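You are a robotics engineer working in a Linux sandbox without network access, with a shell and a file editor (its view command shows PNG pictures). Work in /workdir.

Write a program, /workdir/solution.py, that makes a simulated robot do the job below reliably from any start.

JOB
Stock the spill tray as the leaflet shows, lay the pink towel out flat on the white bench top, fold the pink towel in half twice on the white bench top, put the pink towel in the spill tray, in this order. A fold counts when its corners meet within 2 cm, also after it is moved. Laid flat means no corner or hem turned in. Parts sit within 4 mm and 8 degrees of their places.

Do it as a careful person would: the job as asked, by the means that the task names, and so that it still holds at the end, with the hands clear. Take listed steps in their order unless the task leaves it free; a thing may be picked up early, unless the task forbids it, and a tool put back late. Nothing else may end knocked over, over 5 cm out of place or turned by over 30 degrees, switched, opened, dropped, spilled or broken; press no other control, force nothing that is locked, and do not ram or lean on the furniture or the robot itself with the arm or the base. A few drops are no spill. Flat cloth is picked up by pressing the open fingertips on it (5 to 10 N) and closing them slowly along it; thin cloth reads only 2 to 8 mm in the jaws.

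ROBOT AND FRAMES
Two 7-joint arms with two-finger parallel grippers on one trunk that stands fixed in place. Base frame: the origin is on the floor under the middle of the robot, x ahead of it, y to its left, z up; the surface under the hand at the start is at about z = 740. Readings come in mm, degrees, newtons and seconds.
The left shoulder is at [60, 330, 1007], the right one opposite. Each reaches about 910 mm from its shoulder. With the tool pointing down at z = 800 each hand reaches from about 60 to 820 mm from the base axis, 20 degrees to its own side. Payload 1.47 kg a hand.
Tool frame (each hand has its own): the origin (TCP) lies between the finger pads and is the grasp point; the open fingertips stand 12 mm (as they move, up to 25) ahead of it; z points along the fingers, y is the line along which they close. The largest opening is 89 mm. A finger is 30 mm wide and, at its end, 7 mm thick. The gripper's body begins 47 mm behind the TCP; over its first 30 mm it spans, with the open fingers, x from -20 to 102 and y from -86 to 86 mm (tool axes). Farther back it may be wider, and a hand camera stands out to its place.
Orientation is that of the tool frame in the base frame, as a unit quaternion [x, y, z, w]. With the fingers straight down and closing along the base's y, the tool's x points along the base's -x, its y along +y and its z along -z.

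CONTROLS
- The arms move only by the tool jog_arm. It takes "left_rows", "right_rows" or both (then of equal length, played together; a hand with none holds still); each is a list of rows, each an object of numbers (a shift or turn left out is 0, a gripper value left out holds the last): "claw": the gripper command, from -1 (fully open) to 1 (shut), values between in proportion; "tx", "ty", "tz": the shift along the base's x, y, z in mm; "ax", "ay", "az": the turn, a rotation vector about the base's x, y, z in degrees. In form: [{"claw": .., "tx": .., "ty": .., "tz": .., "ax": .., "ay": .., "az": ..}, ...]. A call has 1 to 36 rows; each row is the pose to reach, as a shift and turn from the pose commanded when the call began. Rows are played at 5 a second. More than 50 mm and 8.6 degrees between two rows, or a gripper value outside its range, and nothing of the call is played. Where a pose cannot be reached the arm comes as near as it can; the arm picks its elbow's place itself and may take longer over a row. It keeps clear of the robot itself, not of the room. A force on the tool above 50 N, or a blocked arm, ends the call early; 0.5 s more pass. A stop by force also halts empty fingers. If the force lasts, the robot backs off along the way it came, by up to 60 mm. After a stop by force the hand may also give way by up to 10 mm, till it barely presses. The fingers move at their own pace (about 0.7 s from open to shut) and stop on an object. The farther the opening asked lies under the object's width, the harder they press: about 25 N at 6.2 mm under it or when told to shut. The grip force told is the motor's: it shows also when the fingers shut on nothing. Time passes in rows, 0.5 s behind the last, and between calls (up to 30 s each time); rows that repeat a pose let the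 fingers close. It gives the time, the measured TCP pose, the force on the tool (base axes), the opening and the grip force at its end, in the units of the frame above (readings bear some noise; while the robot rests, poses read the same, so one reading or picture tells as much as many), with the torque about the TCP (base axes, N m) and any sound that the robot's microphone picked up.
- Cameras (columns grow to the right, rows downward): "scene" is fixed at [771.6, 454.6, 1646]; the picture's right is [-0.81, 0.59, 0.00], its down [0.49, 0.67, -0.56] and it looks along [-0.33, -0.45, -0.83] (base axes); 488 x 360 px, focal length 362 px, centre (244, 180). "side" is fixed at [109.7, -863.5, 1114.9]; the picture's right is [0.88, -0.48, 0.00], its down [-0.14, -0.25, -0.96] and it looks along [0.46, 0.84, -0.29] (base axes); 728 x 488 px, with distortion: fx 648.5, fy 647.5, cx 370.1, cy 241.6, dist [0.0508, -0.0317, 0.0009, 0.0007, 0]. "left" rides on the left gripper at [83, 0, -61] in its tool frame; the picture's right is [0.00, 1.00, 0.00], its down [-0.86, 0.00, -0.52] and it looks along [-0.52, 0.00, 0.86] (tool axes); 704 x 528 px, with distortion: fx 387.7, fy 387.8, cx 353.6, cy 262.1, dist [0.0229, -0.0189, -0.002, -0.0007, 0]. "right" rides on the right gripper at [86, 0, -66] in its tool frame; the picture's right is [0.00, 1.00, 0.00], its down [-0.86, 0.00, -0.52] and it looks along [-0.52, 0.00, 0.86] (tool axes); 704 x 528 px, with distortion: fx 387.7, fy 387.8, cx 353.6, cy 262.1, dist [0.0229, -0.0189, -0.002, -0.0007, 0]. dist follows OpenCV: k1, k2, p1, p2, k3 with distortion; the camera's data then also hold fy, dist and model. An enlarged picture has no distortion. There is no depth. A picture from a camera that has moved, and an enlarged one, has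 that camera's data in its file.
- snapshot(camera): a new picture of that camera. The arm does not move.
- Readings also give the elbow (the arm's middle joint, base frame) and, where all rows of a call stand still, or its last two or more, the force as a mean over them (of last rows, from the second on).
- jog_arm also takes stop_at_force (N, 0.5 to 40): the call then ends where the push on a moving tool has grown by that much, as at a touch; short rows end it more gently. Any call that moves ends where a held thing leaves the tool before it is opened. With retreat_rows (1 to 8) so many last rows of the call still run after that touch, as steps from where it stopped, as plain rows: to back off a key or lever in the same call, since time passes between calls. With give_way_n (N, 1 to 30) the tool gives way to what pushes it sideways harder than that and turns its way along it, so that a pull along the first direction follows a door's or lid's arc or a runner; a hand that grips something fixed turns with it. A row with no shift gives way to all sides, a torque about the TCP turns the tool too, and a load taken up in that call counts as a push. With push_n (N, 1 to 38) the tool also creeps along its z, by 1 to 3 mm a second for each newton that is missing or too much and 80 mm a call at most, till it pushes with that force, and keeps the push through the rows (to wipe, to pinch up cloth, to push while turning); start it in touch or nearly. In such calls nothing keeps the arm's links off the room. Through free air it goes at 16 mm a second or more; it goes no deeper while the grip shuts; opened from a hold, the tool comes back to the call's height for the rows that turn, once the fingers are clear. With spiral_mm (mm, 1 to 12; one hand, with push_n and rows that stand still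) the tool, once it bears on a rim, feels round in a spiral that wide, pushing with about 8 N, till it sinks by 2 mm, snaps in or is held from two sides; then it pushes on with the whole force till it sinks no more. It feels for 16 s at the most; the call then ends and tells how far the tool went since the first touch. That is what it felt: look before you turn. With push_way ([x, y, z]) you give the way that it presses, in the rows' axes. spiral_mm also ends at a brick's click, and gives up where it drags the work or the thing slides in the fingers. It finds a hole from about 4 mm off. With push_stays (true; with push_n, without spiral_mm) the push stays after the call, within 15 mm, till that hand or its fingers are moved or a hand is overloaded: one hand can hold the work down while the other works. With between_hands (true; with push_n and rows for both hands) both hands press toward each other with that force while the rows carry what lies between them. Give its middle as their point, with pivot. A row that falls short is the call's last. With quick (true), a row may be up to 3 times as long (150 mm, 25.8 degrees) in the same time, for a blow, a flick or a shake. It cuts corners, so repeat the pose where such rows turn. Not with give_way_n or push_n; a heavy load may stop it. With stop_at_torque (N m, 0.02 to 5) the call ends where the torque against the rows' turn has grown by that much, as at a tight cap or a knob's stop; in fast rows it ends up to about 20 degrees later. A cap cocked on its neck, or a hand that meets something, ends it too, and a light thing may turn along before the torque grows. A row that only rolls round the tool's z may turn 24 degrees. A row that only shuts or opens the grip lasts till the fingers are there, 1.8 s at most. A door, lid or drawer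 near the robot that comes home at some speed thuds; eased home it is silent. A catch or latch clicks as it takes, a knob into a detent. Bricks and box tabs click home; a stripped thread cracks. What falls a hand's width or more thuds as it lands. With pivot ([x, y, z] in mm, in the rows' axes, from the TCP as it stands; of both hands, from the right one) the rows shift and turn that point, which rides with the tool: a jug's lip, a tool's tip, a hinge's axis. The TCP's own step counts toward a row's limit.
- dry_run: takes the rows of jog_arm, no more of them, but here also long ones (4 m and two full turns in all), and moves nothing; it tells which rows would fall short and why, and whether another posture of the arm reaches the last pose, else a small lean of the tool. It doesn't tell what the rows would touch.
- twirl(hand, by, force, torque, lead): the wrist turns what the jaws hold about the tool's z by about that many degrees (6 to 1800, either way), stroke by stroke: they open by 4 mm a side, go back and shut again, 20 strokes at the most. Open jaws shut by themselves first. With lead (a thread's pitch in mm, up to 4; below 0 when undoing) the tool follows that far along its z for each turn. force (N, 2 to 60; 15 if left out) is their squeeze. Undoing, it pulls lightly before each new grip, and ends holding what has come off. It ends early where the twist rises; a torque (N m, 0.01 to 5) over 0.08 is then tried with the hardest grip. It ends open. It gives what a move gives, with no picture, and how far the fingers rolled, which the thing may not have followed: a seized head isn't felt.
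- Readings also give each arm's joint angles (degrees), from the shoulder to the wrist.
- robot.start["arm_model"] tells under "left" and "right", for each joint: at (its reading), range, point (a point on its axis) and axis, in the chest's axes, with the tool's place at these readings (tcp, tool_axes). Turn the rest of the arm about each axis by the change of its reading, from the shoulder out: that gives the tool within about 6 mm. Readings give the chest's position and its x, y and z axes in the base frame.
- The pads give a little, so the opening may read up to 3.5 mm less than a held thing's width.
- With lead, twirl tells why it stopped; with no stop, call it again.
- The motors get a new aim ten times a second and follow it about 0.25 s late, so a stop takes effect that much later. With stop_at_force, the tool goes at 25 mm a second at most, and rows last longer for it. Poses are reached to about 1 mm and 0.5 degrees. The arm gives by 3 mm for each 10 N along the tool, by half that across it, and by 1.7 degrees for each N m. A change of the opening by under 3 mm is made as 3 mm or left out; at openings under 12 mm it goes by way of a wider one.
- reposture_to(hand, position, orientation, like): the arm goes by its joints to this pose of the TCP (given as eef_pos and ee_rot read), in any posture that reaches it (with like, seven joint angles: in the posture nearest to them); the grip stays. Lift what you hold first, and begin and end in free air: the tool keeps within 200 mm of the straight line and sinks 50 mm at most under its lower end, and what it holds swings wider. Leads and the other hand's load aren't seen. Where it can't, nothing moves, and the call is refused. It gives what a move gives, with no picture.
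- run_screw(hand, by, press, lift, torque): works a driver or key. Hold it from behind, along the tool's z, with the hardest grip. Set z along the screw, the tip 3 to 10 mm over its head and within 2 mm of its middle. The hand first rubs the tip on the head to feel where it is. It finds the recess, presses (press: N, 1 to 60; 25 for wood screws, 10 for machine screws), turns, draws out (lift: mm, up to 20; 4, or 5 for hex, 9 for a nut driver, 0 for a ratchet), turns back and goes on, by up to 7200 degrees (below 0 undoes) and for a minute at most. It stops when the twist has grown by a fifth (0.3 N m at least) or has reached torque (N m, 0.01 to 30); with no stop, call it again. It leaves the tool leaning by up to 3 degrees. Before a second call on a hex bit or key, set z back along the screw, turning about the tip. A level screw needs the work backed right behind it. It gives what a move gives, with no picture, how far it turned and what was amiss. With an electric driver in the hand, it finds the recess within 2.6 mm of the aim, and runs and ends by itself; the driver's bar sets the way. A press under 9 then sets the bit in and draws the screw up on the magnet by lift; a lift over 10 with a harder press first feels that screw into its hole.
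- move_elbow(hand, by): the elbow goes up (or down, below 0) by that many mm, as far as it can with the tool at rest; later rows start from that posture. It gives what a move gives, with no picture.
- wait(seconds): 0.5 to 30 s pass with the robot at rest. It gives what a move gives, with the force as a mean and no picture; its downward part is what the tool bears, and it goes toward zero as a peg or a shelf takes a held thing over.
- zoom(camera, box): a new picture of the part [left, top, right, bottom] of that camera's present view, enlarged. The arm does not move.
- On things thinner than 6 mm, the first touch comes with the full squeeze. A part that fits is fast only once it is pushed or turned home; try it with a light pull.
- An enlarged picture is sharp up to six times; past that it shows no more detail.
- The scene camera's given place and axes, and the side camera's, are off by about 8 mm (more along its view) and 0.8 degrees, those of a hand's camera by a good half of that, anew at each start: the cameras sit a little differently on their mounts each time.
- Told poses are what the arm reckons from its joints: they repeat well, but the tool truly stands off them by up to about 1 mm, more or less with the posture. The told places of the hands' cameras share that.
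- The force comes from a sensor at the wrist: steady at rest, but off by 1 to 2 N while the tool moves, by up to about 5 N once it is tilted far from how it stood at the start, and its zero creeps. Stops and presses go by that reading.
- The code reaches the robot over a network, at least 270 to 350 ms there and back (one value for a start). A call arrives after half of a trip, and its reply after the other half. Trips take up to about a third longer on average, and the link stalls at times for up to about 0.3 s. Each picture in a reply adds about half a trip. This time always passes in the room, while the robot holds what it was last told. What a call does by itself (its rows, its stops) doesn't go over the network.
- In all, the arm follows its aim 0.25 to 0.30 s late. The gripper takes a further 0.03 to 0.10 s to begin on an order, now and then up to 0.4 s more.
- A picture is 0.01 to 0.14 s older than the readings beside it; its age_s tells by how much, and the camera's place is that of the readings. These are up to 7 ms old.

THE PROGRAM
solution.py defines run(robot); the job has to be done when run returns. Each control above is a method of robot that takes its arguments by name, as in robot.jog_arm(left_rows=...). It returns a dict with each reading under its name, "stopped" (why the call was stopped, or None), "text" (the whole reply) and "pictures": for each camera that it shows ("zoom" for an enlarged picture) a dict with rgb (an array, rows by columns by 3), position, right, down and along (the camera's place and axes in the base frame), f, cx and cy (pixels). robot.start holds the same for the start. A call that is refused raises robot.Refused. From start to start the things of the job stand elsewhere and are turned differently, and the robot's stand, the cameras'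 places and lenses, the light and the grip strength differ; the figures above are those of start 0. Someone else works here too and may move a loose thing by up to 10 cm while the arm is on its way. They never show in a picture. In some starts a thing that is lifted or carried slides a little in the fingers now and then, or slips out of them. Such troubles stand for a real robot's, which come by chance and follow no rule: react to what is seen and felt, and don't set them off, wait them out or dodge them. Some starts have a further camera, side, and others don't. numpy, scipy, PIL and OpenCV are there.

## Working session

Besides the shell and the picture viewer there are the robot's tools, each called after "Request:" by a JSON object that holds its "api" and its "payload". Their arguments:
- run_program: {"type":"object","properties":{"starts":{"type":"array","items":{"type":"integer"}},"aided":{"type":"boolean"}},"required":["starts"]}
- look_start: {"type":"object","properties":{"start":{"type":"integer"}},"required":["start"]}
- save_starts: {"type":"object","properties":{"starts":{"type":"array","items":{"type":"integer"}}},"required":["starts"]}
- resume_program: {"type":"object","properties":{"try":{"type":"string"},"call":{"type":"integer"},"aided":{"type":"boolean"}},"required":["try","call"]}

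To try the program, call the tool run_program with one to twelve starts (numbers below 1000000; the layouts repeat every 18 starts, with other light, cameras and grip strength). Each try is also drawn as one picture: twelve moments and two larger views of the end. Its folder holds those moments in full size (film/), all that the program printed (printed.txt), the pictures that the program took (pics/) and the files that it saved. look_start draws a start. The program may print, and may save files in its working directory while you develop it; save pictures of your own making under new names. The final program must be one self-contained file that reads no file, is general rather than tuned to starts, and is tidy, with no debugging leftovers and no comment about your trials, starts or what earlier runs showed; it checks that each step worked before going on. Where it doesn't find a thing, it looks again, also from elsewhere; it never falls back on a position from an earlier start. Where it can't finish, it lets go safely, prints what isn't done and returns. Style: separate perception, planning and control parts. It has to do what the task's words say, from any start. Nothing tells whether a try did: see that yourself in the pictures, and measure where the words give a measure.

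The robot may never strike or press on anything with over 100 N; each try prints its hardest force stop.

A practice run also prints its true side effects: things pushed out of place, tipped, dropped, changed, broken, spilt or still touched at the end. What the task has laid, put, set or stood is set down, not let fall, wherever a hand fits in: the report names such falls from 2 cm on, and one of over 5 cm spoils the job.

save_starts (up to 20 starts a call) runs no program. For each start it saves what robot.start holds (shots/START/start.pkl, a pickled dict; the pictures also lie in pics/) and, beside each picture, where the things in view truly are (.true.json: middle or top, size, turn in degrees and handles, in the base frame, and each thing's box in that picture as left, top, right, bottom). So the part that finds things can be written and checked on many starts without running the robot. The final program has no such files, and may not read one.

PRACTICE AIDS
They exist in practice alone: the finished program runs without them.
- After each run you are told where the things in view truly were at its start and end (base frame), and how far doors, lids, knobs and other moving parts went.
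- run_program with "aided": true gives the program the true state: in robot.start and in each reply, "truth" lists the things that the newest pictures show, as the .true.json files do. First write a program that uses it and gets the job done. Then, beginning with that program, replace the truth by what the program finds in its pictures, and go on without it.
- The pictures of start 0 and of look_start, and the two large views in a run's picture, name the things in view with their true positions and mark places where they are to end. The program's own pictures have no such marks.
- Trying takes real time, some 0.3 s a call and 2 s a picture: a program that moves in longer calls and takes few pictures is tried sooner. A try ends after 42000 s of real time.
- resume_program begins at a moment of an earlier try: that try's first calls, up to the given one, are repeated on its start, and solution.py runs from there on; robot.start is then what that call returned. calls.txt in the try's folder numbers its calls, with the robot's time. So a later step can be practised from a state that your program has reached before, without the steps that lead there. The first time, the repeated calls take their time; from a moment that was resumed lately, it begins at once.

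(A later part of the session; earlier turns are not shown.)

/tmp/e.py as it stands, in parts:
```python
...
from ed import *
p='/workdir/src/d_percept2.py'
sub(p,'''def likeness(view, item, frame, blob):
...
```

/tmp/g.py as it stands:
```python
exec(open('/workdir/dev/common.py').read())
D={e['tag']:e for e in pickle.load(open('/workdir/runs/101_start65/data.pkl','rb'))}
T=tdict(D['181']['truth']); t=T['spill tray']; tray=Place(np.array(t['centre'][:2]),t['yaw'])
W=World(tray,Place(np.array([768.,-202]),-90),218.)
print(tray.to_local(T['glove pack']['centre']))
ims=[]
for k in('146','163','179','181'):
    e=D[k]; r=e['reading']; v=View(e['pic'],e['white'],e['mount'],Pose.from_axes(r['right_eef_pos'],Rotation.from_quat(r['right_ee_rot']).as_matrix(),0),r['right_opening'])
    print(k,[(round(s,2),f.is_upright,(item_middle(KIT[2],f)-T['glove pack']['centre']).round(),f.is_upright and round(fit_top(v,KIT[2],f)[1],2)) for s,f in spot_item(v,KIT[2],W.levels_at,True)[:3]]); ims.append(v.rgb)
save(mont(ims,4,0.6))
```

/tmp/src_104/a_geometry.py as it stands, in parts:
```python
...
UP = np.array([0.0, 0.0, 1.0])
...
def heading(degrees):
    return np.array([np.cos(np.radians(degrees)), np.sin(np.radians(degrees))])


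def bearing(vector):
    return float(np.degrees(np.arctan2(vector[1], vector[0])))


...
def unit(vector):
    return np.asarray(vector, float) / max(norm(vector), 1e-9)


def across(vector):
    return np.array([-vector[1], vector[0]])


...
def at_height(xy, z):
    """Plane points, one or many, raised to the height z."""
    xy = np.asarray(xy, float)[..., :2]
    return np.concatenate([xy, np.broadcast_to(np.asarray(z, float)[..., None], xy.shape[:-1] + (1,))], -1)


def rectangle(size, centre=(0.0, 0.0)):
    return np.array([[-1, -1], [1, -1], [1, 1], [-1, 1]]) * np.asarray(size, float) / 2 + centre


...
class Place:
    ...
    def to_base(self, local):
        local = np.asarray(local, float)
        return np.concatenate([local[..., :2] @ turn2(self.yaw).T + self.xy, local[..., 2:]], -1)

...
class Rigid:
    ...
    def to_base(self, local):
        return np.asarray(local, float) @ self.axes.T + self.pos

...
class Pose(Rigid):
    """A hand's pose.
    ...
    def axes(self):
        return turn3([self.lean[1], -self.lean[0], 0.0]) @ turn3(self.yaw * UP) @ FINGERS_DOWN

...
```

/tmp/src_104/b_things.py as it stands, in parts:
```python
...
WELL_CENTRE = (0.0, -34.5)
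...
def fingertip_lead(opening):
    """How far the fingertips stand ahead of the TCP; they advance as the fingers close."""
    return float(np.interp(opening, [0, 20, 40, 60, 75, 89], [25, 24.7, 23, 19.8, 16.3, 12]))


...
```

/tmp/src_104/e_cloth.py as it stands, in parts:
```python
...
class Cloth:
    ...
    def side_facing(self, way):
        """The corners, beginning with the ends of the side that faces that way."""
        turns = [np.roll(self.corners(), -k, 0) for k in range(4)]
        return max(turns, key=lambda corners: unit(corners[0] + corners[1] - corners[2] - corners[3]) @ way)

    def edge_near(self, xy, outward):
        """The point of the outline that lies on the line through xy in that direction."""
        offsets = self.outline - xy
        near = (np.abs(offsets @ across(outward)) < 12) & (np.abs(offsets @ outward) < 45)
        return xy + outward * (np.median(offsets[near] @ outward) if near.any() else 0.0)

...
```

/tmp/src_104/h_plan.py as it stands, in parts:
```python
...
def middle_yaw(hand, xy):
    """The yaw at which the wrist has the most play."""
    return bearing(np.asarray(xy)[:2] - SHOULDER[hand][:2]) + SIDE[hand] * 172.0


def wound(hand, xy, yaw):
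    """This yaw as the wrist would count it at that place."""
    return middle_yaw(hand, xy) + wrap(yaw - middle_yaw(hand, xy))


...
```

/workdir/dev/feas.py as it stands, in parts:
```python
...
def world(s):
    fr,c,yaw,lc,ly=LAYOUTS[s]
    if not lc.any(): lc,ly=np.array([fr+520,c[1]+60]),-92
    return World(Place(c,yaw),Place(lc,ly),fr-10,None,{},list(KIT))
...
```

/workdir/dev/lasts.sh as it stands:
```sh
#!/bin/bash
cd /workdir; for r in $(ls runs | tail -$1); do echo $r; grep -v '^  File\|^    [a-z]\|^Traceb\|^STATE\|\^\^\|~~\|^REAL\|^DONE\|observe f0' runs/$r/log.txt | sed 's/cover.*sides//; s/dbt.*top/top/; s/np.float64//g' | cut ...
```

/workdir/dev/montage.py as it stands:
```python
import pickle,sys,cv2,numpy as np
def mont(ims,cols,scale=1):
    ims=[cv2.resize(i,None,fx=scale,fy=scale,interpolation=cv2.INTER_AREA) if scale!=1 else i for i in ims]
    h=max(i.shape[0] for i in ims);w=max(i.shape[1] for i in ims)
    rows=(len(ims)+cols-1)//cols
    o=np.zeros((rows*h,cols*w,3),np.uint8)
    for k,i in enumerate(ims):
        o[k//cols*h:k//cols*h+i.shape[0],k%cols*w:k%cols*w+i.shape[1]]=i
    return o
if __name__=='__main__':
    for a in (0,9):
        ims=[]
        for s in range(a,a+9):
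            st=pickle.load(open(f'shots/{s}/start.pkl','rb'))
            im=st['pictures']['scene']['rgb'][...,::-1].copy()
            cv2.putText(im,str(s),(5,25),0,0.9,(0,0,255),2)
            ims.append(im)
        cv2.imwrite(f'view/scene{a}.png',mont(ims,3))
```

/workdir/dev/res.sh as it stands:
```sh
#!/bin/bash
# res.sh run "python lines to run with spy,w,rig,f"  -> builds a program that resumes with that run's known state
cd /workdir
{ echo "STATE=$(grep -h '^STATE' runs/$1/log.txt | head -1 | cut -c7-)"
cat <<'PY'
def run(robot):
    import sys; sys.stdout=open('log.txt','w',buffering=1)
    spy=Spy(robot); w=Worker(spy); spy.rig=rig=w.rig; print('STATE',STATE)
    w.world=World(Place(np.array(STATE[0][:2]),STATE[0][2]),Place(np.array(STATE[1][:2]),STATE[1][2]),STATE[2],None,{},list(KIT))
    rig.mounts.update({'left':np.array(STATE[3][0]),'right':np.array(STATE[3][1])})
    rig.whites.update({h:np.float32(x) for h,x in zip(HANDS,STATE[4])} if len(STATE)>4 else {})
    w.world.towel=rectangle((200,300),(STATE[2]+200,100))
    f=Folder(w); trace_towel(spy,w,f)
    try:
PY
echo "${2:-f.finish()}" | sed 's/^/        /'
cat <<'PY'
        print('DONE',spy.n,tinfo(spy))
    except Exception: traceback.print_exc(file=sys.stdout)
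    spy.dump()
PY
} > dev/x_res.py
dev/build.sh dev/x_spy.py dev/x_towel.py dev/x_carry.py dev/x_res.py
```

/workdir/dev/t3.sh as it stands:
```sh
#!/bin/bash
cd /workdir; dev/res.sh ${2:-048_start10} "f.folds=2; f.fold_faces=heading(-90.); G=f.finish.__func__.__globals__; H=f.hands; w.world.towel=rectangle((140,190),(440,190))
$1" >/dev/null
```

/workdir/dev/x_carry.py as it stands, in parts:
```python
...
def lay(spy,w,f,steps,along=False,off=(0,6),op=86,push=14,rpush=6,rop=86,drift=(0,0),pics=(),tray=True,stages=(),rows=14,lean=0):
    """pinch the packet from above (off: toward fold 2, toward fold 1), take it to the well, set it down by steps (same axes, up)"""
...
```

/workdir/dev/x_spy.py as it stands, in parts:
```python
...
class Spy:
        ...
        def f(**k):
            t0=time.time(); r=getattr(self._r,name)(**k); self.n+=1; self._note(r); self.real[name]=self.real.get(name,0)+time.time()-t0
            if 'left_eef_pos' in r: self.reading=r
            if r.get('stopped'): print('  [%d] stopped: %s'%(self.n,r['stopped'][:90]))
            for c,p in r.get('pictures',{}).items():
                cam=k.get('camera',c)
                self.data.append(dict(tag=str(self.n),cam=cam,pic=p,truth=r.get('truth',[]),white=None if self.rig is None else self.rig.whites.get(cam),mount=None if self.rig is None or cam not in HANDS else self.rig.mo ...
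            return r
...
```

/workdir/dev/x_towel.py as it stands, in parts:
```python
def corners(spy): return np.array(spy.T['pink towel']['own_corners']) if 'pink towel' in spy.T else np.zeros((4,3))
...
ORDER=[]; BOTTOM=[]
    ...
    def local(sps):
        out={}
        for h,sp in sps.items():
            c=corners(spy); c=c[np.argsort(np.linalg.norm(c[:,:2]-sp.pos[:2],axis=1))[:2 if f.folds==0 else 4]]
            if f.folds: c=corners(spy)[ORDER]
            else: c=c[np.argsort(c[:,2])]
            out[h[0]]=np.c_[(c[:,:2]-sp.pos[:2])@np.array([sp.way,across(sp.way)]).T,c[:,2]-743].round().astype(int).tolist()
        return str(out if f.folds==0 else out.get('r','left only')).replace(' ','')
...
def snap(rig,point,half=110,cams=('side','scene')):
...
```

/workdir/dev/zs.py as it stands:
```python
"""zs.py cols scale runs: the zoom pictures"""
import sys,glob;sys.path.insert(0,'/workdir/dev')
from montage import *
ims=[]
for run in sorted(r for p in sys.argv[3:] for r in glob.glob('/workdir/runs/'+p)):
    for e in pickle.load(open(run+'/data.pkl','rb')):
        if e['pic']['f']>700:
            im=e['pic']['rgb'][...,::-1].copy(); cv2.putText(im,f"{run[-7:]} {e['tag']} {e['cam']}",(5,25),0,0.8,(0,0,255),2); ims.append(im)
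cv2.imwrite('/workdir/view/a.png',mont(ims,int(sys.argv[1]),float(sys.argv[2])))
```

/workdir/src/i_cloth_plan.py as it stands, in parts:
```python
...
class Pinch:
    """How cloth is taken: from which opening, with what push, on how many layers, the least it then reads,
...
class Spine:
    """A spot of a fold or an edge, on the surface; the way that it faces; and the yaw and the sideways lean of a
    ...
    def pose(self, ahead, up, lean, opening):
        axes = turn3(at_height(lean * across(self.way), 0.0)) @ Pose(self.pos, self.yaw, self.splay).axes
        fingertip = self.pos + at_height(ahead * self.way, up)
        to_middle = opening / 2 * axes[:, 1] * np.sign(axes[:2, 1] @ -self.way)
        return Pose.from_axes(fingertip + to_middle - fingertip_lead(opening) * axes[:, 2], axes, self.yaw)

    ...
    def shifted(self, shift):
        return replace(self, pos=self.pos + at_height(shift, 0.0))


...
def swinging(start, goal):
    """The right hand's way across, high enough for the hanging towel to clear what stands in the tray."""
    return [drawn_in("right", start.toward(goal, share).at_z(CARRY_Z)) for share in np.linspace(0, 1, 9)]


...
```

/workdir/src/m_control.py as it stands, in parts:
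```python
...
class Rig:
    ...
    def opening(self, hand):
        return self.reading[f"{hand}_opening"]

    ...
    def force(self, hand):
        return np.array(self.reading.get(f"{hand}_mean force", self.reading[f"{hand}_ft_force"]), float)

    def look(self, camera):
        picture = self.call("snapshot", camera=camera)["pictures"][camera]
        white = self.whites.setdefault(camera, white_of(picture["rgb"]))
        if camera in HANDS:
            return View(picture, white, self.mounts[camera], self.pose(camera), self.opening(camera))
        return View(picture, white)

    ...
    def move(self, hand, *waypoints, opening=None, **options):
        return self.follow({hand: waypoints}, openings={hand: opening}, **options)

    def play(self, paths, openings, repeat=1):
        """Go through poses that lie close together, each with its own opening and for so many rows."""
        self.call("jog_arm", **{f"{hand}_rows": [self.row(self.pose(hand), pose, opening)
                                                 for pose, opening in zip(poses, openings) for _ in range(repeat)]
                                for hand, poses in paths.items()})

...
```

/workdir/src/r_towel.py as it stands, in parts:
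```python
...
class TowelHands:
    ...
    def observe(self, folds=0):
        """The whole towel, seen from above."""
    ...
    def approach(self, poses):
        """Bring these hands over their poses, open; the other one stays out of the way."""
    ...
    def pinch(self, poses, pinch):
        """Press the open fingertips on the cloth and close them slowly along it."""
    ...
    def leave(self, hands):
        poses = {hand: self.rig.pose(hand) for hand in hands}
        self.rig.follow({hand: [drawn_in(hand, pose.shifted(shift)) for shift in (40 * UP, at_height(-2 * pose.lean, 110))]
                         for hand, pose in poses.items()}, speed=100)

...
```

Request:
{"api": "resume_program", "payload": {"try": "098_start10", "call": 385, "aided": true}}

```text
start 10: the program ran to its end; ended at 943 s after 19 calls; force stops 0; side effects: none; picture: runs/113_start10/film.png
truly, at the start (base frame, mm): spill tray middle [552.0, -402.0, 756.0], turned 26.0 degrees; disinfectant bottle middle [763.0, 202.0, 796.0], turned -31.0 degrees; absorbent shaker middle [660.0, 171.0, 785.0], turned 12.0 degrees; glove pack middle [433.0, 369.0, 782.0], turned -27.0 degrees; waste bag roll middle [824.0, 286.0, 787.0], turned -118.0 degrees; wipe pack middle [688.0, 39.0, 777.0], turned -21.0 degrees; pink towel middle [449.0, -66.0, 760.0], its own corners [[476.0, -41.0, 743.0], [507.0, -177.0, 743.0], [361.0, -170.0, 743.0], [433.0, -14.0, 794.0]], 32% lying open; white bench top top [678.0, -130.0, 740.0], turned -90.0 degrees; spill tray top [566.0, -433.0, 744.0], turned 26.0 degrees
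truly, at the end (base frame, mm): spill tray middle [552.0, -402.0, 756.0], turned 26.0 degrees; disinfectant bottle middle [423.0, -354.0, 800.0], turned -64.0 degrees; absorbent shaker middle [472.0, -332.0, 789.0], turned -24.0 degrees; glove pack middle [517.0, -309.0, 786.0], turned -154.0 degrees; waste bag roll middle [554.0, -291.0, 791.0], turned -152.0 degrees; wipe pack middle [596.0, -272.0, 781.0], turned -65.0 degrees; pink towel middle [557.0, -443.0, 758.0], its own corners [[624.0, -362.0, 747.0], [590.0, -341.0, 762.0], [610.0, -341.0, 754.0], [603.0, -345.0, 747.0]], 25% lying open; white bench top top [678.0, -130.0, 740.0], turned -90.0 degrees; spill tray top [566.0, -433.0, 744.0], turned 26.0 degrees; leaflet middle [870.0, -298.0, 873.0], turned -95.0 degrees
```

```bash
cd /workdir && dev/lasts.sh 1
```

```text
113_start10
  [2 t885] observe f2  [184 137 182 133] mis [ 5  9 10] top 772  REL [[2, 1], [3, -4], [-10, -2]] z[0, 6, 16, 25] max 13
  [8] press {'r': (17.2, (773.9), (12.97))}
  [9] take {'right': '1@152'} {'r': 17.2}
  [13] before release [[-182,-49,4],[-171,-72,4],[-181,-74,10],[-164,-82,20]] [ 1.  0. -0.]
  [15] after release [[-183,-48,4],[-171,-73,4],[-180,-73,11],[-161,-82,19]]
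  [19 t942] observe f2  [175 125 176 136] mis [13 13  7] top 780  REL [[-12, 24], [-4, 25], [-22, 34]] z[0, 0, 7, 15] max 39 well -16 [-11.   1.]
```

```bash
cd /workdir && sed -i "s#/workdir/src#src#g" /tmp/e.py && python3 /tmp/e.py; python3 /tmp/g.py; cat >> dev/x_carry.py <<'EOF'
OPEN=((110,0,150),(110,0,95),(65,0,80),(20,0,55),(-15,0,30),(-28,0,15))
def openend(spy,w,f,steps=OPEN,**k):
    lay(spy,w,f,steps,**{**dict(along=True,off=(-44,0),op=76,lean=0,rpush=0,drift=(-0.5,0),rop=76),**k})
EOF
dev/t3.sh "openend(spy,w,f,off=(-44,-25),pics=('shut',0,5,'open'))"
```

```text
[ -4.98861609 -20.42336186 786.        ]
146 [(0.9, np.True_, array([1., 1., 0.]), 1.0)]
163 [(0.89, np.True_, array([ 0., -3.,  0.]), 0.98)]
179 [(0.92, np.True_, array([0., 0., 0.]), 1.0)]
181 [(0.92, np.True_, array([1., 1., 0.]), 1.0)]
```

Request:
{"api": "resume_program", "payload": {"try": "098_start10", "call": 385, "aided": true}}

```text
start 10: the program ran to its end; ended at 944 s after 28 calls; force stops 0; side effects: none; picture: runs/114_start10/film.png
truly, at the start (base frame, mm): spill tray middle [552.0, -402.0, 756.0], turned 26.0 degrees; disinfectant bottle middle [763.0, 202.0, 796.0], turned -31.0 degrees; absorbent shaker middle [660.0, 171.0, 785.0], turned 12.0 degrees; glove pack middle [433.0, 369.0, 782.0], turned -27.0 degrees; waste bag roll middle [824.0, 286.0, 787.0], turned -118.0 degrees; wipe pack middle [688.0, 39.0, 777.0], turned -21.0 degrees; pink towel middle [449.0, -66.0, 760.0], its own corners [[476.0, -41.0, 743.0], [507.0, -177.0, 743.0], [361.0, -170.0, 743.0], [433.0, -14.0, 794.0]], 32% lying open; white bench top top [678.0, -130.0, 740.0], turned -90.0 degrees; spill tray top [566.0, -433.0, 744.0], turned 26.0 degrees
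truly, at the end (base frame, mm): spill tray middle [552.0, -402.0, 756.0], turned 26.0 degrees; disinfectant bottle middle [423.0, -354.0, 800.0], turned -64.0 degrees; absorbent shaker middle [472.0, -332.0, 789.0], turned -24.0 degrees; glove pack middle [517.0, -309.0, 786.0], turned -154.0 degrees; waste bag roll middle [554.0, -291.0, 791.0], turned -152.0 degrees; wipe pack middle [596.0, -272.0, 781.0], turned -65.0 degrees; pink towel middle [568.0, -422.0, 760.0], its own corners [[588.0, -341.0, 747.0], [619.0, -334.0, 769.0], [625.0, -336.0, 753.0], [621.0, -336.0, 748.0]], 23% lying open; white bench top top [678.0, -130.0, 740.0], turned -90.0 degrees; spill tray top [566.0, -433.0, 744.0], turned 26.0 degrees; leaflet middle [870.0, -298.0, 873.0], turned -95.0 degrees
```

```bash
cd /workdir && dev/lasts.sh 1; python3 dev/zs.py 3 0.6 $(ls runs | tail -1)
```

```text
114_start10
  [2 t885] observe f2  [183 137 182 133] mis [ 5  9 11] top 772  REL [[2, 1], [3, -4], [-10, -2]] z[0, 6, 16, 25] max 13
  [7] press {'r': (21.6, (776.4), (12.56))}
   0 [[95,-75,148],[87,-71,154],[83,-67,158],[86,-65,171]] 19.2 932 -0.8
   5 [[-42,-75,14],[-50,-71,20],[-54,-67,23],[-50,-65,37]] 19.2 798 -0.1
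   open [[-60,-73,4],[-92,-63,5],[-95,-61,10],[-91,-66,26]] 75.6 797 -0.1
  [26 t942] observe f2  [157 134 156 130] mis [26 21  7] top 788  REL [[32, -10], [36, -11], [31, -7]] z[0, 1, 6, 22] max 37 well -12 [-1.  9.]
```

View /workdir/view/a.png

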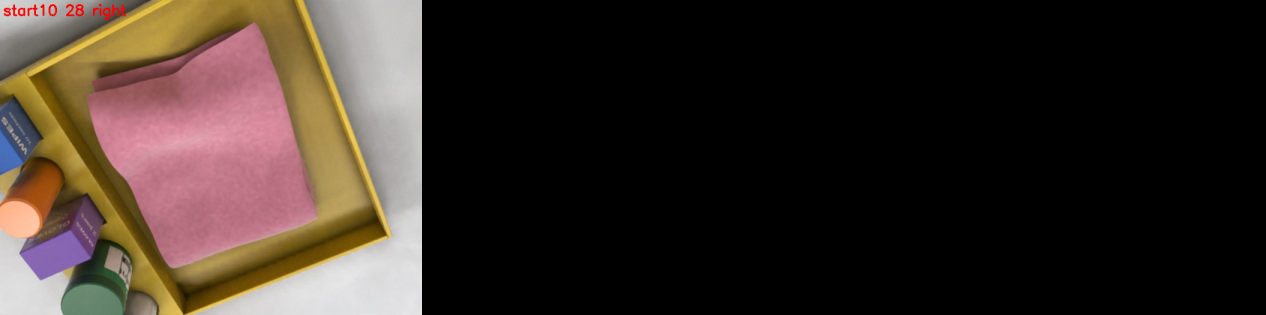

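```bash
cd /workdir && sed -n '385,415p' runs/114_start10/calls.txt | cut -c1-110; grep -n "class Pose" -A52 src/a_geometry.py
```

```text
385 881.5 s snapshot
386 885.1 s jog_arm
387 885.5 s snapshot
388 887.8 s reposture_to
389 891.2 s reposture_to
390 893.9 s jog_arm
391 896.9 s jog_arm
392 903.0 s jog_arm
393 904.3 s jog_arm
394 904.7 s snapshot
395 905.3 s zoom
396 907.8 s jog_arm
397 916.0 s jog_arm
398 920.9 s jog_arm
399 921.3 s snapshot
400 921.9 s snapshot
401 922.5 s zoom
402 929.4 s jog_arm
403 929.8 s snapshot
404 930.4 s zoom
405 934.3 s jog_arm
406 934.7 s snapshot
407 935.2 s zoom
408 937.5 s jog_arm
409 939.6 s jog_arm
410 942.4 s jog_arm
411 942.8 s snapshot
412 943.4 s snapshot
413 944.1 s zoom
143:class Pose(Rigid):
144-    """A hand's pose.
145-
146-    yaw is the way its camera faces, counted without wrapping as the wrist winds up; lean is
147-    the level direction that the fingers are swung toward, its length being the angle.
148-    """
149-    pos: np.ndarray
150-    yaw: float
151-    lean: np.ndarray = field(default_factory=lambda: np.zeros(2))
152-
153-    @property
154-    def axes(self):
155-        return turn3([self.lean[1], -self.lean[0], 0.0]) @ turn3(self.yaw * UP) @ FINGERS_DOWN
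156-
157-    @staticmethod
158-    def from_axes(pos, axes, near_yaw):
159-        fingers = axes[:, 2]
160-        lean = unit(fingers[:2]) * np.degrees(np.arctan2(norm(fingers[:2]), -fingers[2]))
161-        yaw = bearing(-(turn3([-lean[1], lean[0], 0.0]) @ axes)[:, 0])
162-        return Pose(np.array(pos, float), near_yaw + wrap(yaw - near_yaw), lean)
163-
164-    def shifted(self, shift):
165-        return replace(self, pos=self.pos + np.append(shift, [0.0] * (3 - len(shift))))
166-
167-    def at_z(self, z):
168-        return replace(self, pos=at_height(self.pos, z))
169-
170-    def toward(self, other, share):
171-        return Pose(self.pos + share * (other.pos - self.pos), self.yaw + share * (other.yaw - self.yaw),
172-                    self.lean + share * (other.lean - self.lean))
173-
174-
175-def turn_between(first, second):
176-    return float(np.hypot(second.yaw - first.yaw, norm(second.lean - first.lean)))
177-
178-
179-class View:
180-    """A picture with its camera's model. white is how that camera sees white, and mount is its error:
181-    a turn and a shift in its own axes."""
182-
183-    def __init__(self, picture, white, mount=None, hand_pose=None, opening=None):
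184-        self.rgb = np.ascontiguousarray(picture["rgb"], np.uint8)
185-        self.white, self.hand_pose, self.opening = white, hand_pose, opening
186-        self.told_axes = Rotation.from_matrix(
187-            np.array([picture["right"], picture["down"], picture["along"]], float).T).as_matrix()
188-        self.told_position = np.array(picture["position"], float)
189-        self.matrix = np.array([[picture["f"], 0, picture["cx"] - 0.5],
190-                                [0, picture.get("fy", picture["f"]), picture["cy"] - 0.5], [0, 0, 1.0]])
191-        self.distortion = np.array(picture.get("dist", np.zeros(5)), float)
192-        self.set_mount(np.zeros(6) if mount is None else mount)
193-
194-    def set_mount(self, mount):
195-        self.mount = np.array(mount, float)
```

```bash
cd /workdir && cat >> dev/x_carry.py <<'EOF'
def setdown(spy,w,f,steps,rels,end=180,aside=-25,pics=True,repeat=2):
    """from hanging over the well: steps and release groups are (ahead, up, lean, opening) of the point between the fingertips"""
    rig=w.rig; H=f.hands; T=w.world.tray; on=heading(T.yaw+end); well=T.to_base(WELL_CENTRE); sp=Spine(at_height(well,744),on,0); yaw=rig.pose('right').yaw
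    rig.look('right'); ORDER[:]=list(np.argsort(corners(spy)[:,2]))
    def P(a,u,l,o=0):
        p=Pose(at_height(well+a*on+aside*across(on),744+u),yaw,l*on); return p.shifted(-fingertip_lead(max(o,20))*p.axes[:,2])
    def show(t):
        if pics: snap(rig,at_height(well-30*on,790),100)
        else: rig.look('right')
        print('  ',t,spy.local({'right':sp}),rig.opening('right'),round(rig.force('right')[2],1))
    rig.move('right',*[P(*s) for s in steps],speed=40); show('down')
    for g in rels: rig.play({'right':[P(*s) for s in g]},[s[3] for s in g],repeat=repeat); show(g[-1])
    H.leave(['right']); f.fold_faces=on; w.world.towel=rectangle((100,100),well); c=H.observe(2); show('end')
EOF
dev/t3.sh "setdown(spy,w,f,((110,108,0),(65,95,0),(20,75,0),(-10,60,0),(-18,53,0)),(((-21,53,0,26),(-25,53,0,34)),((-29,53,0,42),(-33,53,0,50)),((-37,53,0,58),(-41,53,0,66)),((-46,53,0,76),(-50,53,0,86))))"
```

```text
(no output)
```

Request:
{"api": "resume_program", "payload": {"try": "114_start10", "call": 398, "aided": true}}

```text
start 10: the program ran to its end; ended at 947 s after 17 calls; force stops 0; side effects: none; picture: runs/115_start10/film.png
truly, at the start (base frame, mm): spill tray middle [552.0, -402.0, 756.0], turned 26.0 degrees; disinfectant bottle middle [763.0, 202.0, 796.0], turned -31.0 degrees; absorbent shaker middle [660.0, 171.0, 785.0], turned 12.0 degrees; glove pack middle [433.0, 369.0, 782.0], turned -27.0 degrees; waste bag roll middle [824.0, 286.0, 787.0], turned -118.0 degrees; wipe pack middle [688.0, 39.0, 777.0], turned -21.0 degrees; pink towel middle [449.0, -66.0, 760.0], its own corners [[476.0, -41.0, 743.0], [507.0, -177.0, 743.0], [361.0, -170.0, 743.0], [433.0, -14.0, 794.0]], 32% lying open; white bench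 top top [678.0, -130.0, 740.0], turned -90.0 degrees; spill tray top [566.0, -433.0, 744.0], turned 26.0 degrees
truly, at the end (base frame, mm): spill tray middle [552.0, -402.0, 756.0], turned 26.0 degrees; disinfectant bottle middle [423.0, -354.0, 800.0], turned -64.0 degrees; absorbent shaker middle [472.0, -332.0, 789.0], turned -24.0 degrees; glove pack middle [517.0, -309.0, 786.0], turned -154.0 degrees; waste bag roll middle [554.0, -291.0, 791.0], turned -152.0 degrees; wipe pack middle [596.0, -272.0, 781.0], turned -65.0 degrees; pink towel middle [567.0, -421.0, 761.0], its own corners [[596.0, -335.0, 747.0], [618.0, -333.0, 777.0], [629.0, -337.0, 757.0], [626.0, -337.0, 751.0]], 23% lying open; white bench top top [678.0, -130.0, 740.0], turned -90.0 degrees; spill tray top [566.0, -433.0, 744.0], turned 26.0 degrees; leaflet middle [870.0, -298.0, 873.0], turned -95.0 degrees
```

```bash
cd /workdir && dev/lasts.sh 1; python3 dev/zs.py 3 0.6 $(ls runs | tail -1)
```

```text
115_start10
   down [[-31,-74,38],[-40,-71,44],[-44,-67,48],[-41,-65,61]] 19.2 -0.6
   (-25, 53, 0, 34) [[-40,-74,36],[-47,-72,42],[-51,-69,46],[-51,-67,62]] 34.4 -0.5
   (-33, 53, 0, 50) [[-70,-75,4],[-96,-60,8],[-98,-59,14],[-90,-67,34]] 49.6 -0.2
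   (-41, 53, 0, 66) [[-70,-75,4],[-96,-60,8],[-98,-59,14],[-90,-67,34]] 65.6 -0.2
   (-50, 53, 0, 86) [[-70,-75,4],[-96,-60,8],[-98,-59,14],[-90,-67,34]] 85.6 0.0
  [15 t945] observe f2  [153 132 155 134] mis [29 12  1] top 793  REL [[26, -15], [29, -16], [21, -8]] z[0, 4, 10, 30] max 33 well -10 [-2. 11.]
   end [[-70,-75,4],[-96,-60,8],[-98,-59,14],[-90,-67,34]] 88.4 -0.1
```

View /workdir/view/a.png

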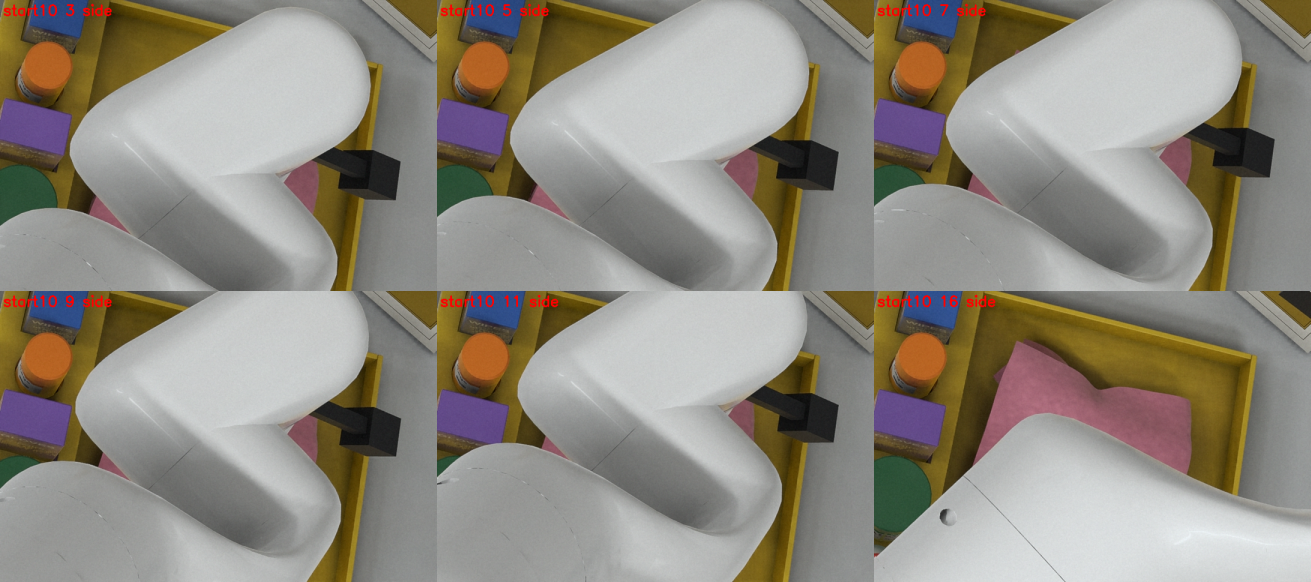

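```bash
cd /workdir && dev/t3.sh "setdown(spy,w,f,((-105,150,0),(-105,100,0),(-65,85,0),(-25,62,-5),(5,42,-10),(22,32,-12)),(((26,32,-12,26),(30,32,-12,34)),((34,32,-12,42),(38,32,-12,50)),((42,34,-12,58),(46,38,-12,66)),((50,45,-12,76),(52,60,-12,86))),pics=False); rig.look_closely('right',at_height(w.world.tray.to_base(WELL_CENTRE),750),130)"
```

```text
(no output)
```

Request:
{"api": "resume_program", "payload": {"try": "114_start10", "call": 398, "aided": true}}

```text
start 10: the program ran to its end; ended at 954 s after 19 calls; force stops 0; side effects: none; picture: runs/116_start10/film.png
truly, at the start (base frame, mm): spill tray middle [552.0, -402.0, 756.0], turned 26.0 degrees; disinfectant bottle middle [763.0, 202.0, 796.0], turned -31.0 degrees; absorbent shaker middle [660.0, 171.0, 785.0], turned 12.0 degrees; glove pack middle [433.0, 369.0, 782.0], turned -27.0 degrees; waste bag roll middle [824.0, 286.0, 787.0], turned -118.0 degrees; wipe pack middle [688.0, 39.0, 777.0], turned -21.0 degrees; pink towel middle [449.0, -66.0, 760.0], its own corners [[476.0, -41.0, 743.0], [507.0, -177.0, 743.0], [361.0, -170.0, 743.0], [433.0, -14.0, 794.0]], 32% lying open; white bench top top [678.0, -130.0, 740.0], turned -90.0 degrees; spill tray top [566.0, -433.0, 744.0], turned 26.0 degrees
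truly, at the end (base frame, mm): spill tray middle [552.0, -402.0, 756.0], turned 26.0 degrees; disinfectant bottle middle [423.0, -354.0, 800.0], turned -64.0 degrees; absorbent shaker middle [472.0, -332.0, 789.0], turned -24.0 degrees; glove pack middle [517.0, -309.0, 786.0], turned -154.0 degrees; waste bag roll middle [554.0, -291.0, 791.0], turned -152.0 degrees; wipe pack middle [596.0, -272.0, 781.0], turned -65.0 degrees; pink towel middle [545.0, -431.0, 760.0], its own corners [[501.0, -374.0, 780.0], [429.0, -420.0, 767.0], [429.0, -420.0, 774.0], [497.0, -379.0, 794.0]], 25% lying open; white bench top top [678.0, -130.0, 740.0], turned -90.0 degrees; spill tray top [566.0, -433.0, 744.0], turned 26.0 degrees; leaflet middle [870.0, -298.0, 873.0], turned -95.0 degrees
```

```bash
cd /workdir && dev/lasts.sh 1; python3 dev/zs.py 1 0.6 $(ls runs | tail -1)
```

```text
116_start10
   down [[0,-73,24],[-4,-70,32],[-6,-65,36],[0,-64,45]] 19.2 0.3
   (30, 32, -12, 34) [[2,-74,27],[0,-70,34],[-3,-67,38],[7,-65,49]] 34.4 0.5
   (38, 32, -12, 50) [[9,-75,27],[8,-73,34],[8,-70,39],[22,-70,54]] 49.6 0.4
   (46, 38, -12, 66) [[14,-77,25],[13,-76,35],[14,-72,41],[36,-74,58]] 65.6 0.0
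   (52, 60, -12, 86) [[32,-81,36],[38,-77,51],[118,-70,31],[118,-70,24]] 85.6 0.1
  [16 t951] observe f2  [174 138 177 134] mis [ 8 10 10] top 794  REL [[-6, -3], [-85, -10], [-85, -10]] z[0, 14, -6, -13] max 85 well 4 [-32.   9.]
   end [[33,-81,37],[39,-78,51],[118,-70,31],[118,-70,24]] 88.8 -0.2
```

View /workdir/view/a.png

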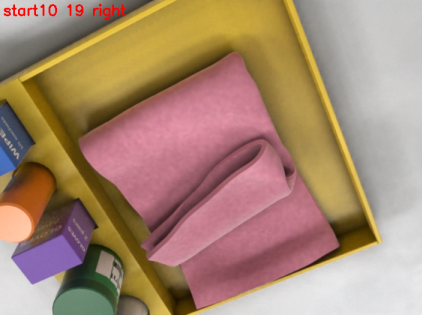

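```bash
cd /workdir && cat >> dev/x_carry.py <<'EOF'
def pick(spy,w,f,ahead=0,lane=44,op=76,lean=5,push=14,end=180,turn=0):
    """pleat at the open end, so far from the loose side; then hang it over the well"""
    H=f.hands; rig=w.rig; c=H.observe(2); ORDER[:]=ORDER or list(np.argsort(corners(spy)[:,2])); T=w.world.tray
    k=c.side_facing(-f.fold_faces); way=unit(k[0]+k[1]-k[2]-k[3]); xy=c.edge_near(k[1]-lane*across(way),way)
    yaw=min((wound('right',xy,bearing(way)+t) for t in(90,-90)),key=lambda y:abs(y-middle_yaw('right',xy)))
    sp=Spine(at_height(xy,740),way,yaw); p=sp.pose(ahead,6,lean,op); H.approach({'right':p}); print('   over',spy.local({'right':sp})); H.pinch({'right':p},Pinch(op,push,4,3))
    q=rig.pose('right'); rig.move('right',q.shifted(70*UP),speed=50); snap(rig,q.pos+20*UP,100,('scene',)); snap(rig,q.pos+20*UP,100,('side',)); print('   lifted',spy.local({'right':sp}),rig.opening('right'),rig.pose('right').pos[2]-768)
    well=T.to_base(WELL_CENTRE); g=Pose(at_height(well,950),wound('right',well,yaw+T.yaw+end-bearing(-way)))
    rig.move('right',*swinging(q,g),g,speed=100); print('   HANGING at call',spy.n)
def opening(a,u,l,drift=0.5,rise=(0,0,0,0,0,0,0,0),sign=1):
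    s=[(a+sign*drift*(o-19),u+r,l,o) for o,r in zip((26,34,42,50,58,66,76,86),rise)]; return (s[:4],s[4:6],s[6:])
EOF
dev/t3.sh "pick(spy,w,f,ahead=2); setdown(spy,w,f,((-105,160,0),(-105,105,0),(-70,92,0),(-35,68,-5),(-8,46,-10),(8,32,-12)),opening(8,32,-12),pics=False); rig.look_closely('right',at_height(w.world.tray.to_base(WELL_CENTRE),750),130)"
```

```text
(no output)
```

Request:
{"api": "resume_program", "payload": {"try": "098_start10", "call": 385, "aided": true}}

```text
start 10: the program ran to its end; ended at 953 s after 32 calls; force stops 0; side effects: none; picture: runs/117_start10/film.png
truly, at the start (base frame, mm): spill tray middle [552.0, -402.0, 756.0], turned 26.0 degrees; disinfectant bottle middle [763.0, 202.0, 796.0], turned -31.0 degrees; absorbent shaker middle [660.0, 171.0, 785.0], turned 12.0 degrees; glove pack middle [433.0, 369.0, 782.0], turned -27.0 degrees; waste bag roll middle [824.0, 286.0, 787.0], turned -118.0 degrees; wipe pack middle [688.0, 39.0, 777.0], turned -21.0 degrees; pink towel middle [449.0, -66.0, 760.0], its own corners [[476.0, -41.0, 743.0], [507.0, -177.0, 743.0], [361.0, -170.0, 743.0], [433.0, -14.0, 794.0]], 32% lying open; white bench top top [678.0, -130.0, 740.0], turned -90.0 degrees; spill tray top [566.0, -433.0, 744.0], turned 26.0 degrees
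truly, at the end (base frame, mm): spill tray middle [552.0, -402.0, 756.0], turned 26.0 degrees; disinfectant bottle middle [423.0, -354.0, 800.0], turned -64.0 degrees; absorbent shaker middle [472.0, -332.0, 789.0], turned -24.0 degrees; glove pack middle [517.0, -309.0, 786.0], turned -154.0 degrees; waste bag roll middle [554.0, -291.0, 791.0], turned -152.0 degrees; wipe pack middle [596.0, -272.0, 781.0], turned -65.0 degrees; pink towel middle [564.0, -420.0, 756.0], its own corners [[476.0, -390.0, 768.0], [447.0, -403.0, 747.0], [451.0, -408.0, 755.0], [463.0, -404.0, 767.0]], 27% lying open; white bench top top [678.0, -130.0, 740.0], turned -90.0 degrees; spill tray top [566.0, -433.0, 744.0], turned 26.0 degrees; leaflet middle [870.0, -298.0, 873.0], turned -95.0 degrees
```

```bash
cd /workdir && dev/lasts.sh 1; python3 dev/zs.py 3 0.6 $(ls runs | tail -1)
```

```text
117_start10
  [2 t885] observe f2  [183 137 182 133] mis [ 5  9 11] top 772  REL [[2, 1], [3, -4], [-10, -2]] z[0, 6, 16, 25] max 13
   over [[-4,51,0],[-2,52,6],[-1,47,16],[-14,50,25]]
  [7] press {'r': (17.6, (775.6), (12.58))}
  [8] take {'right': '1@54'} {'r': 17.6}
   lifted [[-19,48,65],[-13,44,77],[-13,40,85],[-50,39,128]] 16.4 64.20000000000005
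   HANGING at call 13
   down [[-10,-69,34],[-11,-68,47],[-10,-63,58],[42,-66,87]] 16.0 -0.2
   (23.5, 32, -12, 50) [[3,-77,33],[6,-74,45],[11,-66,54],[63,-73,61]] 49.6 0.2
   (31.5, 32, -12, 66) [[50,-76,46],[57,-69,54],[66,-69,52],[78,-75,40]] 65.6 0.0
   (41.5, 32, -12, 86) [[60,-77,32],[74,-70,37],[85,-71,32],[90,-77,20]] 85.6 0.1
  [27 t950] observe f2  [176 139 179 117] mis [21  8 23] top 778  REL [[-18, -7], [-30, -5], [-32, 1]] z[0, -1, -13, -21] max 31 well -10 [-1. 12.]
   end [[62,-77,25],[80,-70,24],[93,-72,12],[94,-78,4]] 88.8 0.1
```

View /workdir/view/a.png

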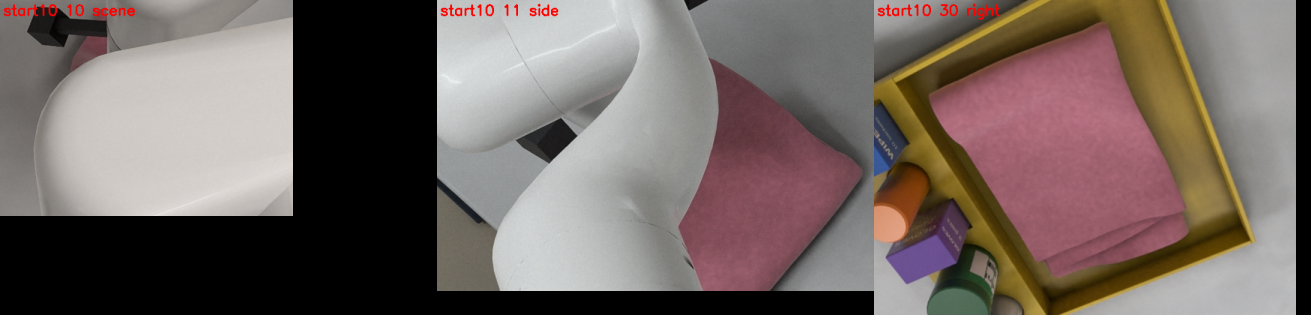

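```bash
cd /workdir && dev/t3.sh "setdown(spy,w,f,((105,160,0),(105,110,0),(60,95,0),(15,68,0),(-22,44,0),(-36,32,0)),opening(-36,32,0,sign=-1),pics=False); rig.look_closely('right',at_height(w.world.tray.to_base(WELL_CENTRE),750),130)"
```

```text
(no output)
```

Request:
{"api": "resume_program", "payload": {"try": "117_start10", "call": 398, "aided": true}}

```text
start 10: the program ran to its end; ended at 957 s after 19 calls; force stops 0; side effects: none; picture: runs/118_start10/film.png
truly, at the start (base frame, mm): spill tray middle [552.0, -402.0, 756.0], turned 26.0 degrees; disinfectant bottle middle [763.0, 202.0, 796.0], turned -31.0 degrees; absorbent shaker middle [660.0, 171.0, 785.0], turned 12.0 degrees; glove pack middle [433.0, 369.0, 782.0], turned -27.0 degrees; waste bag roll middle [824.0, 286.0, 787.0], turned -118.0 degrees; wipe pack middle [688.0, 39.0, 777.0], turned -21.0 degrees; pink towel middle [449.0, -66.0, 760.0], its own corners [[476.0, -41.0, 743.0], [507.0, -177.0, 743.0], [361.0, -170.0, 743.0], [433.0, -14.0, 794.0]], 32% lying open; white bench top top [678.0, -130.0, 740.0], turned -90.0 degrees; spill tray top [566.0, -433.0, 744.0], turned 26.0 degrees
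truly, at the end (base frame, mm): spill tray middle [552.0, -402.0, 756.0], turned 26.0 degrees; disinfectant bottle middle [423.0, -354.0, 800.0], turned -64.0 degrees; absorbent shaker middle [472.0, -332.0, 789.0], turned -24.0 degrees; glove pack middle [518.0, -309.0, 786.0], turned -154.0 degrees; waste bag roll middle [554.0, -291.0, 791.0], turned -152.0 degrees; wipe pack middle [596.0, -272.0, 781.0], turned -65.0 degrees; pink towel middle [584.0, -397.0, 764.0], its own corners [[601.0, -313.0, 776.0], [621.0, -310.0, 777.0], [628.0, -308.0, 769.0], [624.0, -302.0, 769.0]], 20% lying open; white bench top top [678.0, -130.0, 740.0], turned -90.0 degrees; spill tray top [566.0, -433.0, 744.0], turned 26.0 degrees; leaflet middle [870.0, -298.0, 873.0], turned -95.0 degrees
```

```bash
cd /workdir && dev/lasts.sh 1; dev/t3.sh "setdown(spy,w,f,((105,160,0),(105,110,0),(60,95,-10),(15,68,-25),(-22,44,-35),(-36,32,-35)),opening(-36,32,-35,sign=-1,rise=(2,4,6,8,10,12,14,16)),pics=False); rig.look_closely('right',at_height(w.world.tray.to_base(WELL_CENTRE),750),130)"
```

```text
118_start10
   down [[0,-59,38],[0,-60,48],[-3,-58,55],[9,-22,94]] 16.4 0.7
   (-51.5, 32, 0, 50) [[-15,-73,46],[-16,-68,60],[-22,-64,69],[-18,-9,103]] 50.0 0.0
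   (-59.5, 32, 0, 66) [[-34,-93,31],[-32,-77,64],[-36,-72,71],[-27,-21,100]] 66.0 -0.1
   (-69.5, 32, 0, 86) [[-62,-107,33],[-51,-89,63],[-53,-82,69],[-38,-39,98]] 86.0 -0.1
  [16 t954] observe f2  [171  80 180  82] mis [58 31  6] top 803  REL [[25, 0], [27, -7], [19, -6]] z[0, -7, -7, 1] max 27 well 2 [25. 32.]
   end [[-84,-92,33],[-109,-92,26],[-110,-85,26],[-103,-86,34]] 88.8 -0.1
```

Request:
{"api": "resume_program", "payload": {"try": "117_start10", "call": 398, "aided": true}}

```text
start 10: the program ran to its end; ended at 957 s after 19 calls; force stops 0; side effects: none; picture: runs/119_start10/film.png
truly, at the start (base frame, mm): spill tray middle [552.0, -402.0, 756.0], turned 26.0 degrees; disinfectant bottle middle [763.0, 202.0, 796.0], turned -31.0 degrees; absorbent shaker middle [660.0, 171.0, 785.0], turned 12.0 degrees; glove pack middle [433.0, 369.0, 782.0], turned -27.0 degrees; waste bag roll middle [824.0, 286.0, 787.0], turned -118.0 degrees; wipe pack middle [688.0, 39.0, 777.0], turned -21.0 degrees; pink towel middle [449.0, -66.0, 760.0], its own corners [[476.0, -41.0, 743.0], [507.0, -177.0, 743.0], [361.0, -170.0, 743.0], [433.0, -14.0, 794.0]], 32% lying open; white bench top top [678.0, -130.0, 740.0], turned -90.0 degrees; spill tray top [566.0, -433.0, 744.0], turned 26.0 degrees
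truly, at the end (base frame, mm): spill tray middle [552.0, -402.0, 756.0], turned 26.0 degrees; disinfectant bottle middle [423.0, -354.0, 800.0], turned -64.0 degrees; absorbent shaker middle [472.0, -332.0, 789.0], turned -24.0 degrees; glove pack middle [518.0, -309.0, 786.0], turned -154.0 degrees; waste bag roll middle [554.0, -291.0, 791.0], turned -152.0 degrees; wipe pack middle [596.0, -272.0, 781.0], turned -65.0 degrees; pink towel middle [581.0, -405.0, 771.0], its own corners [[549.0, -358.0, 797.0], [559.0, -400.0, 836.0], [557.0, -369.0, 817.0], [552.0, -366.0, 810.0]], 17% lying open; white bench top top [678.0, -130.0, 740.0], turned -90.0 degrees; spill tray top [566.0, -433.0, 744.0], turned 26.0 degrees; leaflet middle [870.0, -298.0, 873.0], turned -95.0 degrees
```

```bash
cd /workdir && dev/lasts.sh 1
```

```text
119_start10
   down [[-5,-59,31],[-1,-61,36],[1,-57,42],[30,-14,69]] 16.4 4.4
   (-51.5, 40, -35, 50) [[-13,-65,52],[-9,-58,65],[-13,-52,75],[1,-27,83]] 50.0 0.6
   (-59.5, 44, -35, 66) [[-16,-72,55],[-14,-63,67],[-18,-57,74],[-3,-29,85]] 66.0 0.5
   (-69.5, 48, -35, 86) [[-17,-74,54],[-16,-65,67],[-20,-60,74],[-8,-34,90]] 86.0 0.5
  [16 t954] observe f2  [152  26 178 102] mis [112  29  29] top 836  REL [[-1, -9], [2, -13], [-9, -42]] z[0, 13, 20, 39] max 43 well -5 [16. 23.]
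   end [[-17,-74,54],[-16,-66,67],[-20,-61,74],[-8,-32,93]] 88.8 0.2
```

```bash
cd /workdir && sed -n '393,403p' runs/117_start10/calls.txt | cut -c1-60 | tr '\n' ';'; dev/t3.sh "setdown(spy,w,f,((105,160,0),(105,110,0),(60,95,0),(15,68,0),(-22,44,0),(-36,32,0)),opening(-36,32,0,sign=-1),pics=False); rig.look_closely('right',at_height(w.world.tray.to_base(WELL_CENTRE),750),130)"
```

```text
393 906.0 s jog_arm;394 908.3 s jog_arm;395 908.6 s snapshot;396 909.2 s zoom;397 909.8 s snapshot;398 910.4 s zoom;399 918.7 s jog_arm;400 923.7 s jog_arm;401 924.1 s snapshot;402 932.4 s jog_arm;403 934.3 s jog_arm;
```

Request:
{"api": "resume_program", "payload": {"try": "117_start10", "call": 400, "aided": true}}

```text
start 10: the program ran to its end; ended at 953 s after 17 calls; force stops 0; side effects: none; picture: runs/120_start10/film.png
truly, at the start (base frame, mm): spill tray middle [552.0, -402.0, 756.0], turned 26.0 degrees; disinfectant bottle middle [763.0, 202.0, 796.0], turned -31.0 degrees; absorbent shaker middle [660.0, 171.0, 785.0], turned 12.0 degrees; glove pack middle [433.0, 369.0, 782.0], turned -27.0 degrees; waste bag roll middle [824.0, 286.0, 787.0], turned -118.0 degrees; wipe pack middle [688.0, 39.0, 777.0], turned -21.0 degrees; pink towel middle [449.0, -66.0, 760.0], its own corners [[476.0, -41.0, 743.0], [507.0, -177.0, 743.0], [361.0, -170.0, 743.0], [433.0, -14.0, 794.0]], 32% lying open; white bench top top [678.0, -130.0, 740.0], turned -90.0 degrees; spill tray top [566.0, -433.0, 744.0], turned 26.0 degrees
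truly, at the end (base frame, mm): spill tray middle [552.0, -402.0, 756.0], turned 26.0 degrees; disinfectant bottle middle [423.0, -354.0, 800.0], turned -64.0 degrees; absorbent shaker middle [472.0, -332.0, 789.0], turned -24.0 degrees; glove pack middle [517.0, -309.0, 786.0], turned -154.0 degrees; waste bag roll middle [554.0, -291.0, 791.0], turned -152.0 degrees; wipe pack middle [596.0, -272.0, 781.0], turned -65.0 degrees; pink towel middle [572.0, -418.0, 759.0], its own corners [[618.0, -334.0, 747.0], [621.0, -325.0, 788.0], [634.0, -331.0, 762.0], [631.0, -331.0, 752.0]], 25% lying open; white bench top top [678.0, -130.0, 740.0], turned -90.0 degrees; spill tray top [566.0, -433.0, 744.0], turned 26.0 degrees; leaflet middle [870.0, -298.0, 873.0], turned -95.0 degrees
```

```bash
cd /workdir && dev/lasts.sh 1;  python3 dev/zs.py 1 0.6 $(ls runs | tail -1)
```

```text
120_start10
   down [[-53,-70,29],[-58,-68,43],[-58,-64,54],[-14,-66,93]] 16.4 -0.4
   (-51.5, 32, 0, 50) [[-89,-65,4],[-80,-65,56],[-76,-63,63],[-40,-67,84]] 49.6 -0.1
   (-59.5, 32, 0, 66) [[-89,-65,4],[-92,-67,50],[-89,-64,59],[-69,-73,72]] 65.6 -0.2
   (-69.5, 32, 0, 86) [[-90,-66,4],[-103,-63,9],[-105,-62,19],[-96,-73,45]] 85.6 0.0
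  [14 t950] observe f2  [162 142 162 133] mis [20 14  1] top 788  REL [[13, -3], [16, -4], [7, 7]] z[0, 5, 15, 41] max 16 well -11 [ 7. 11.]
   end [[-90,-66,4],[-103,-63,9],[-105,-62,19],[-96,-73,45]] 88.8 -0.2
```

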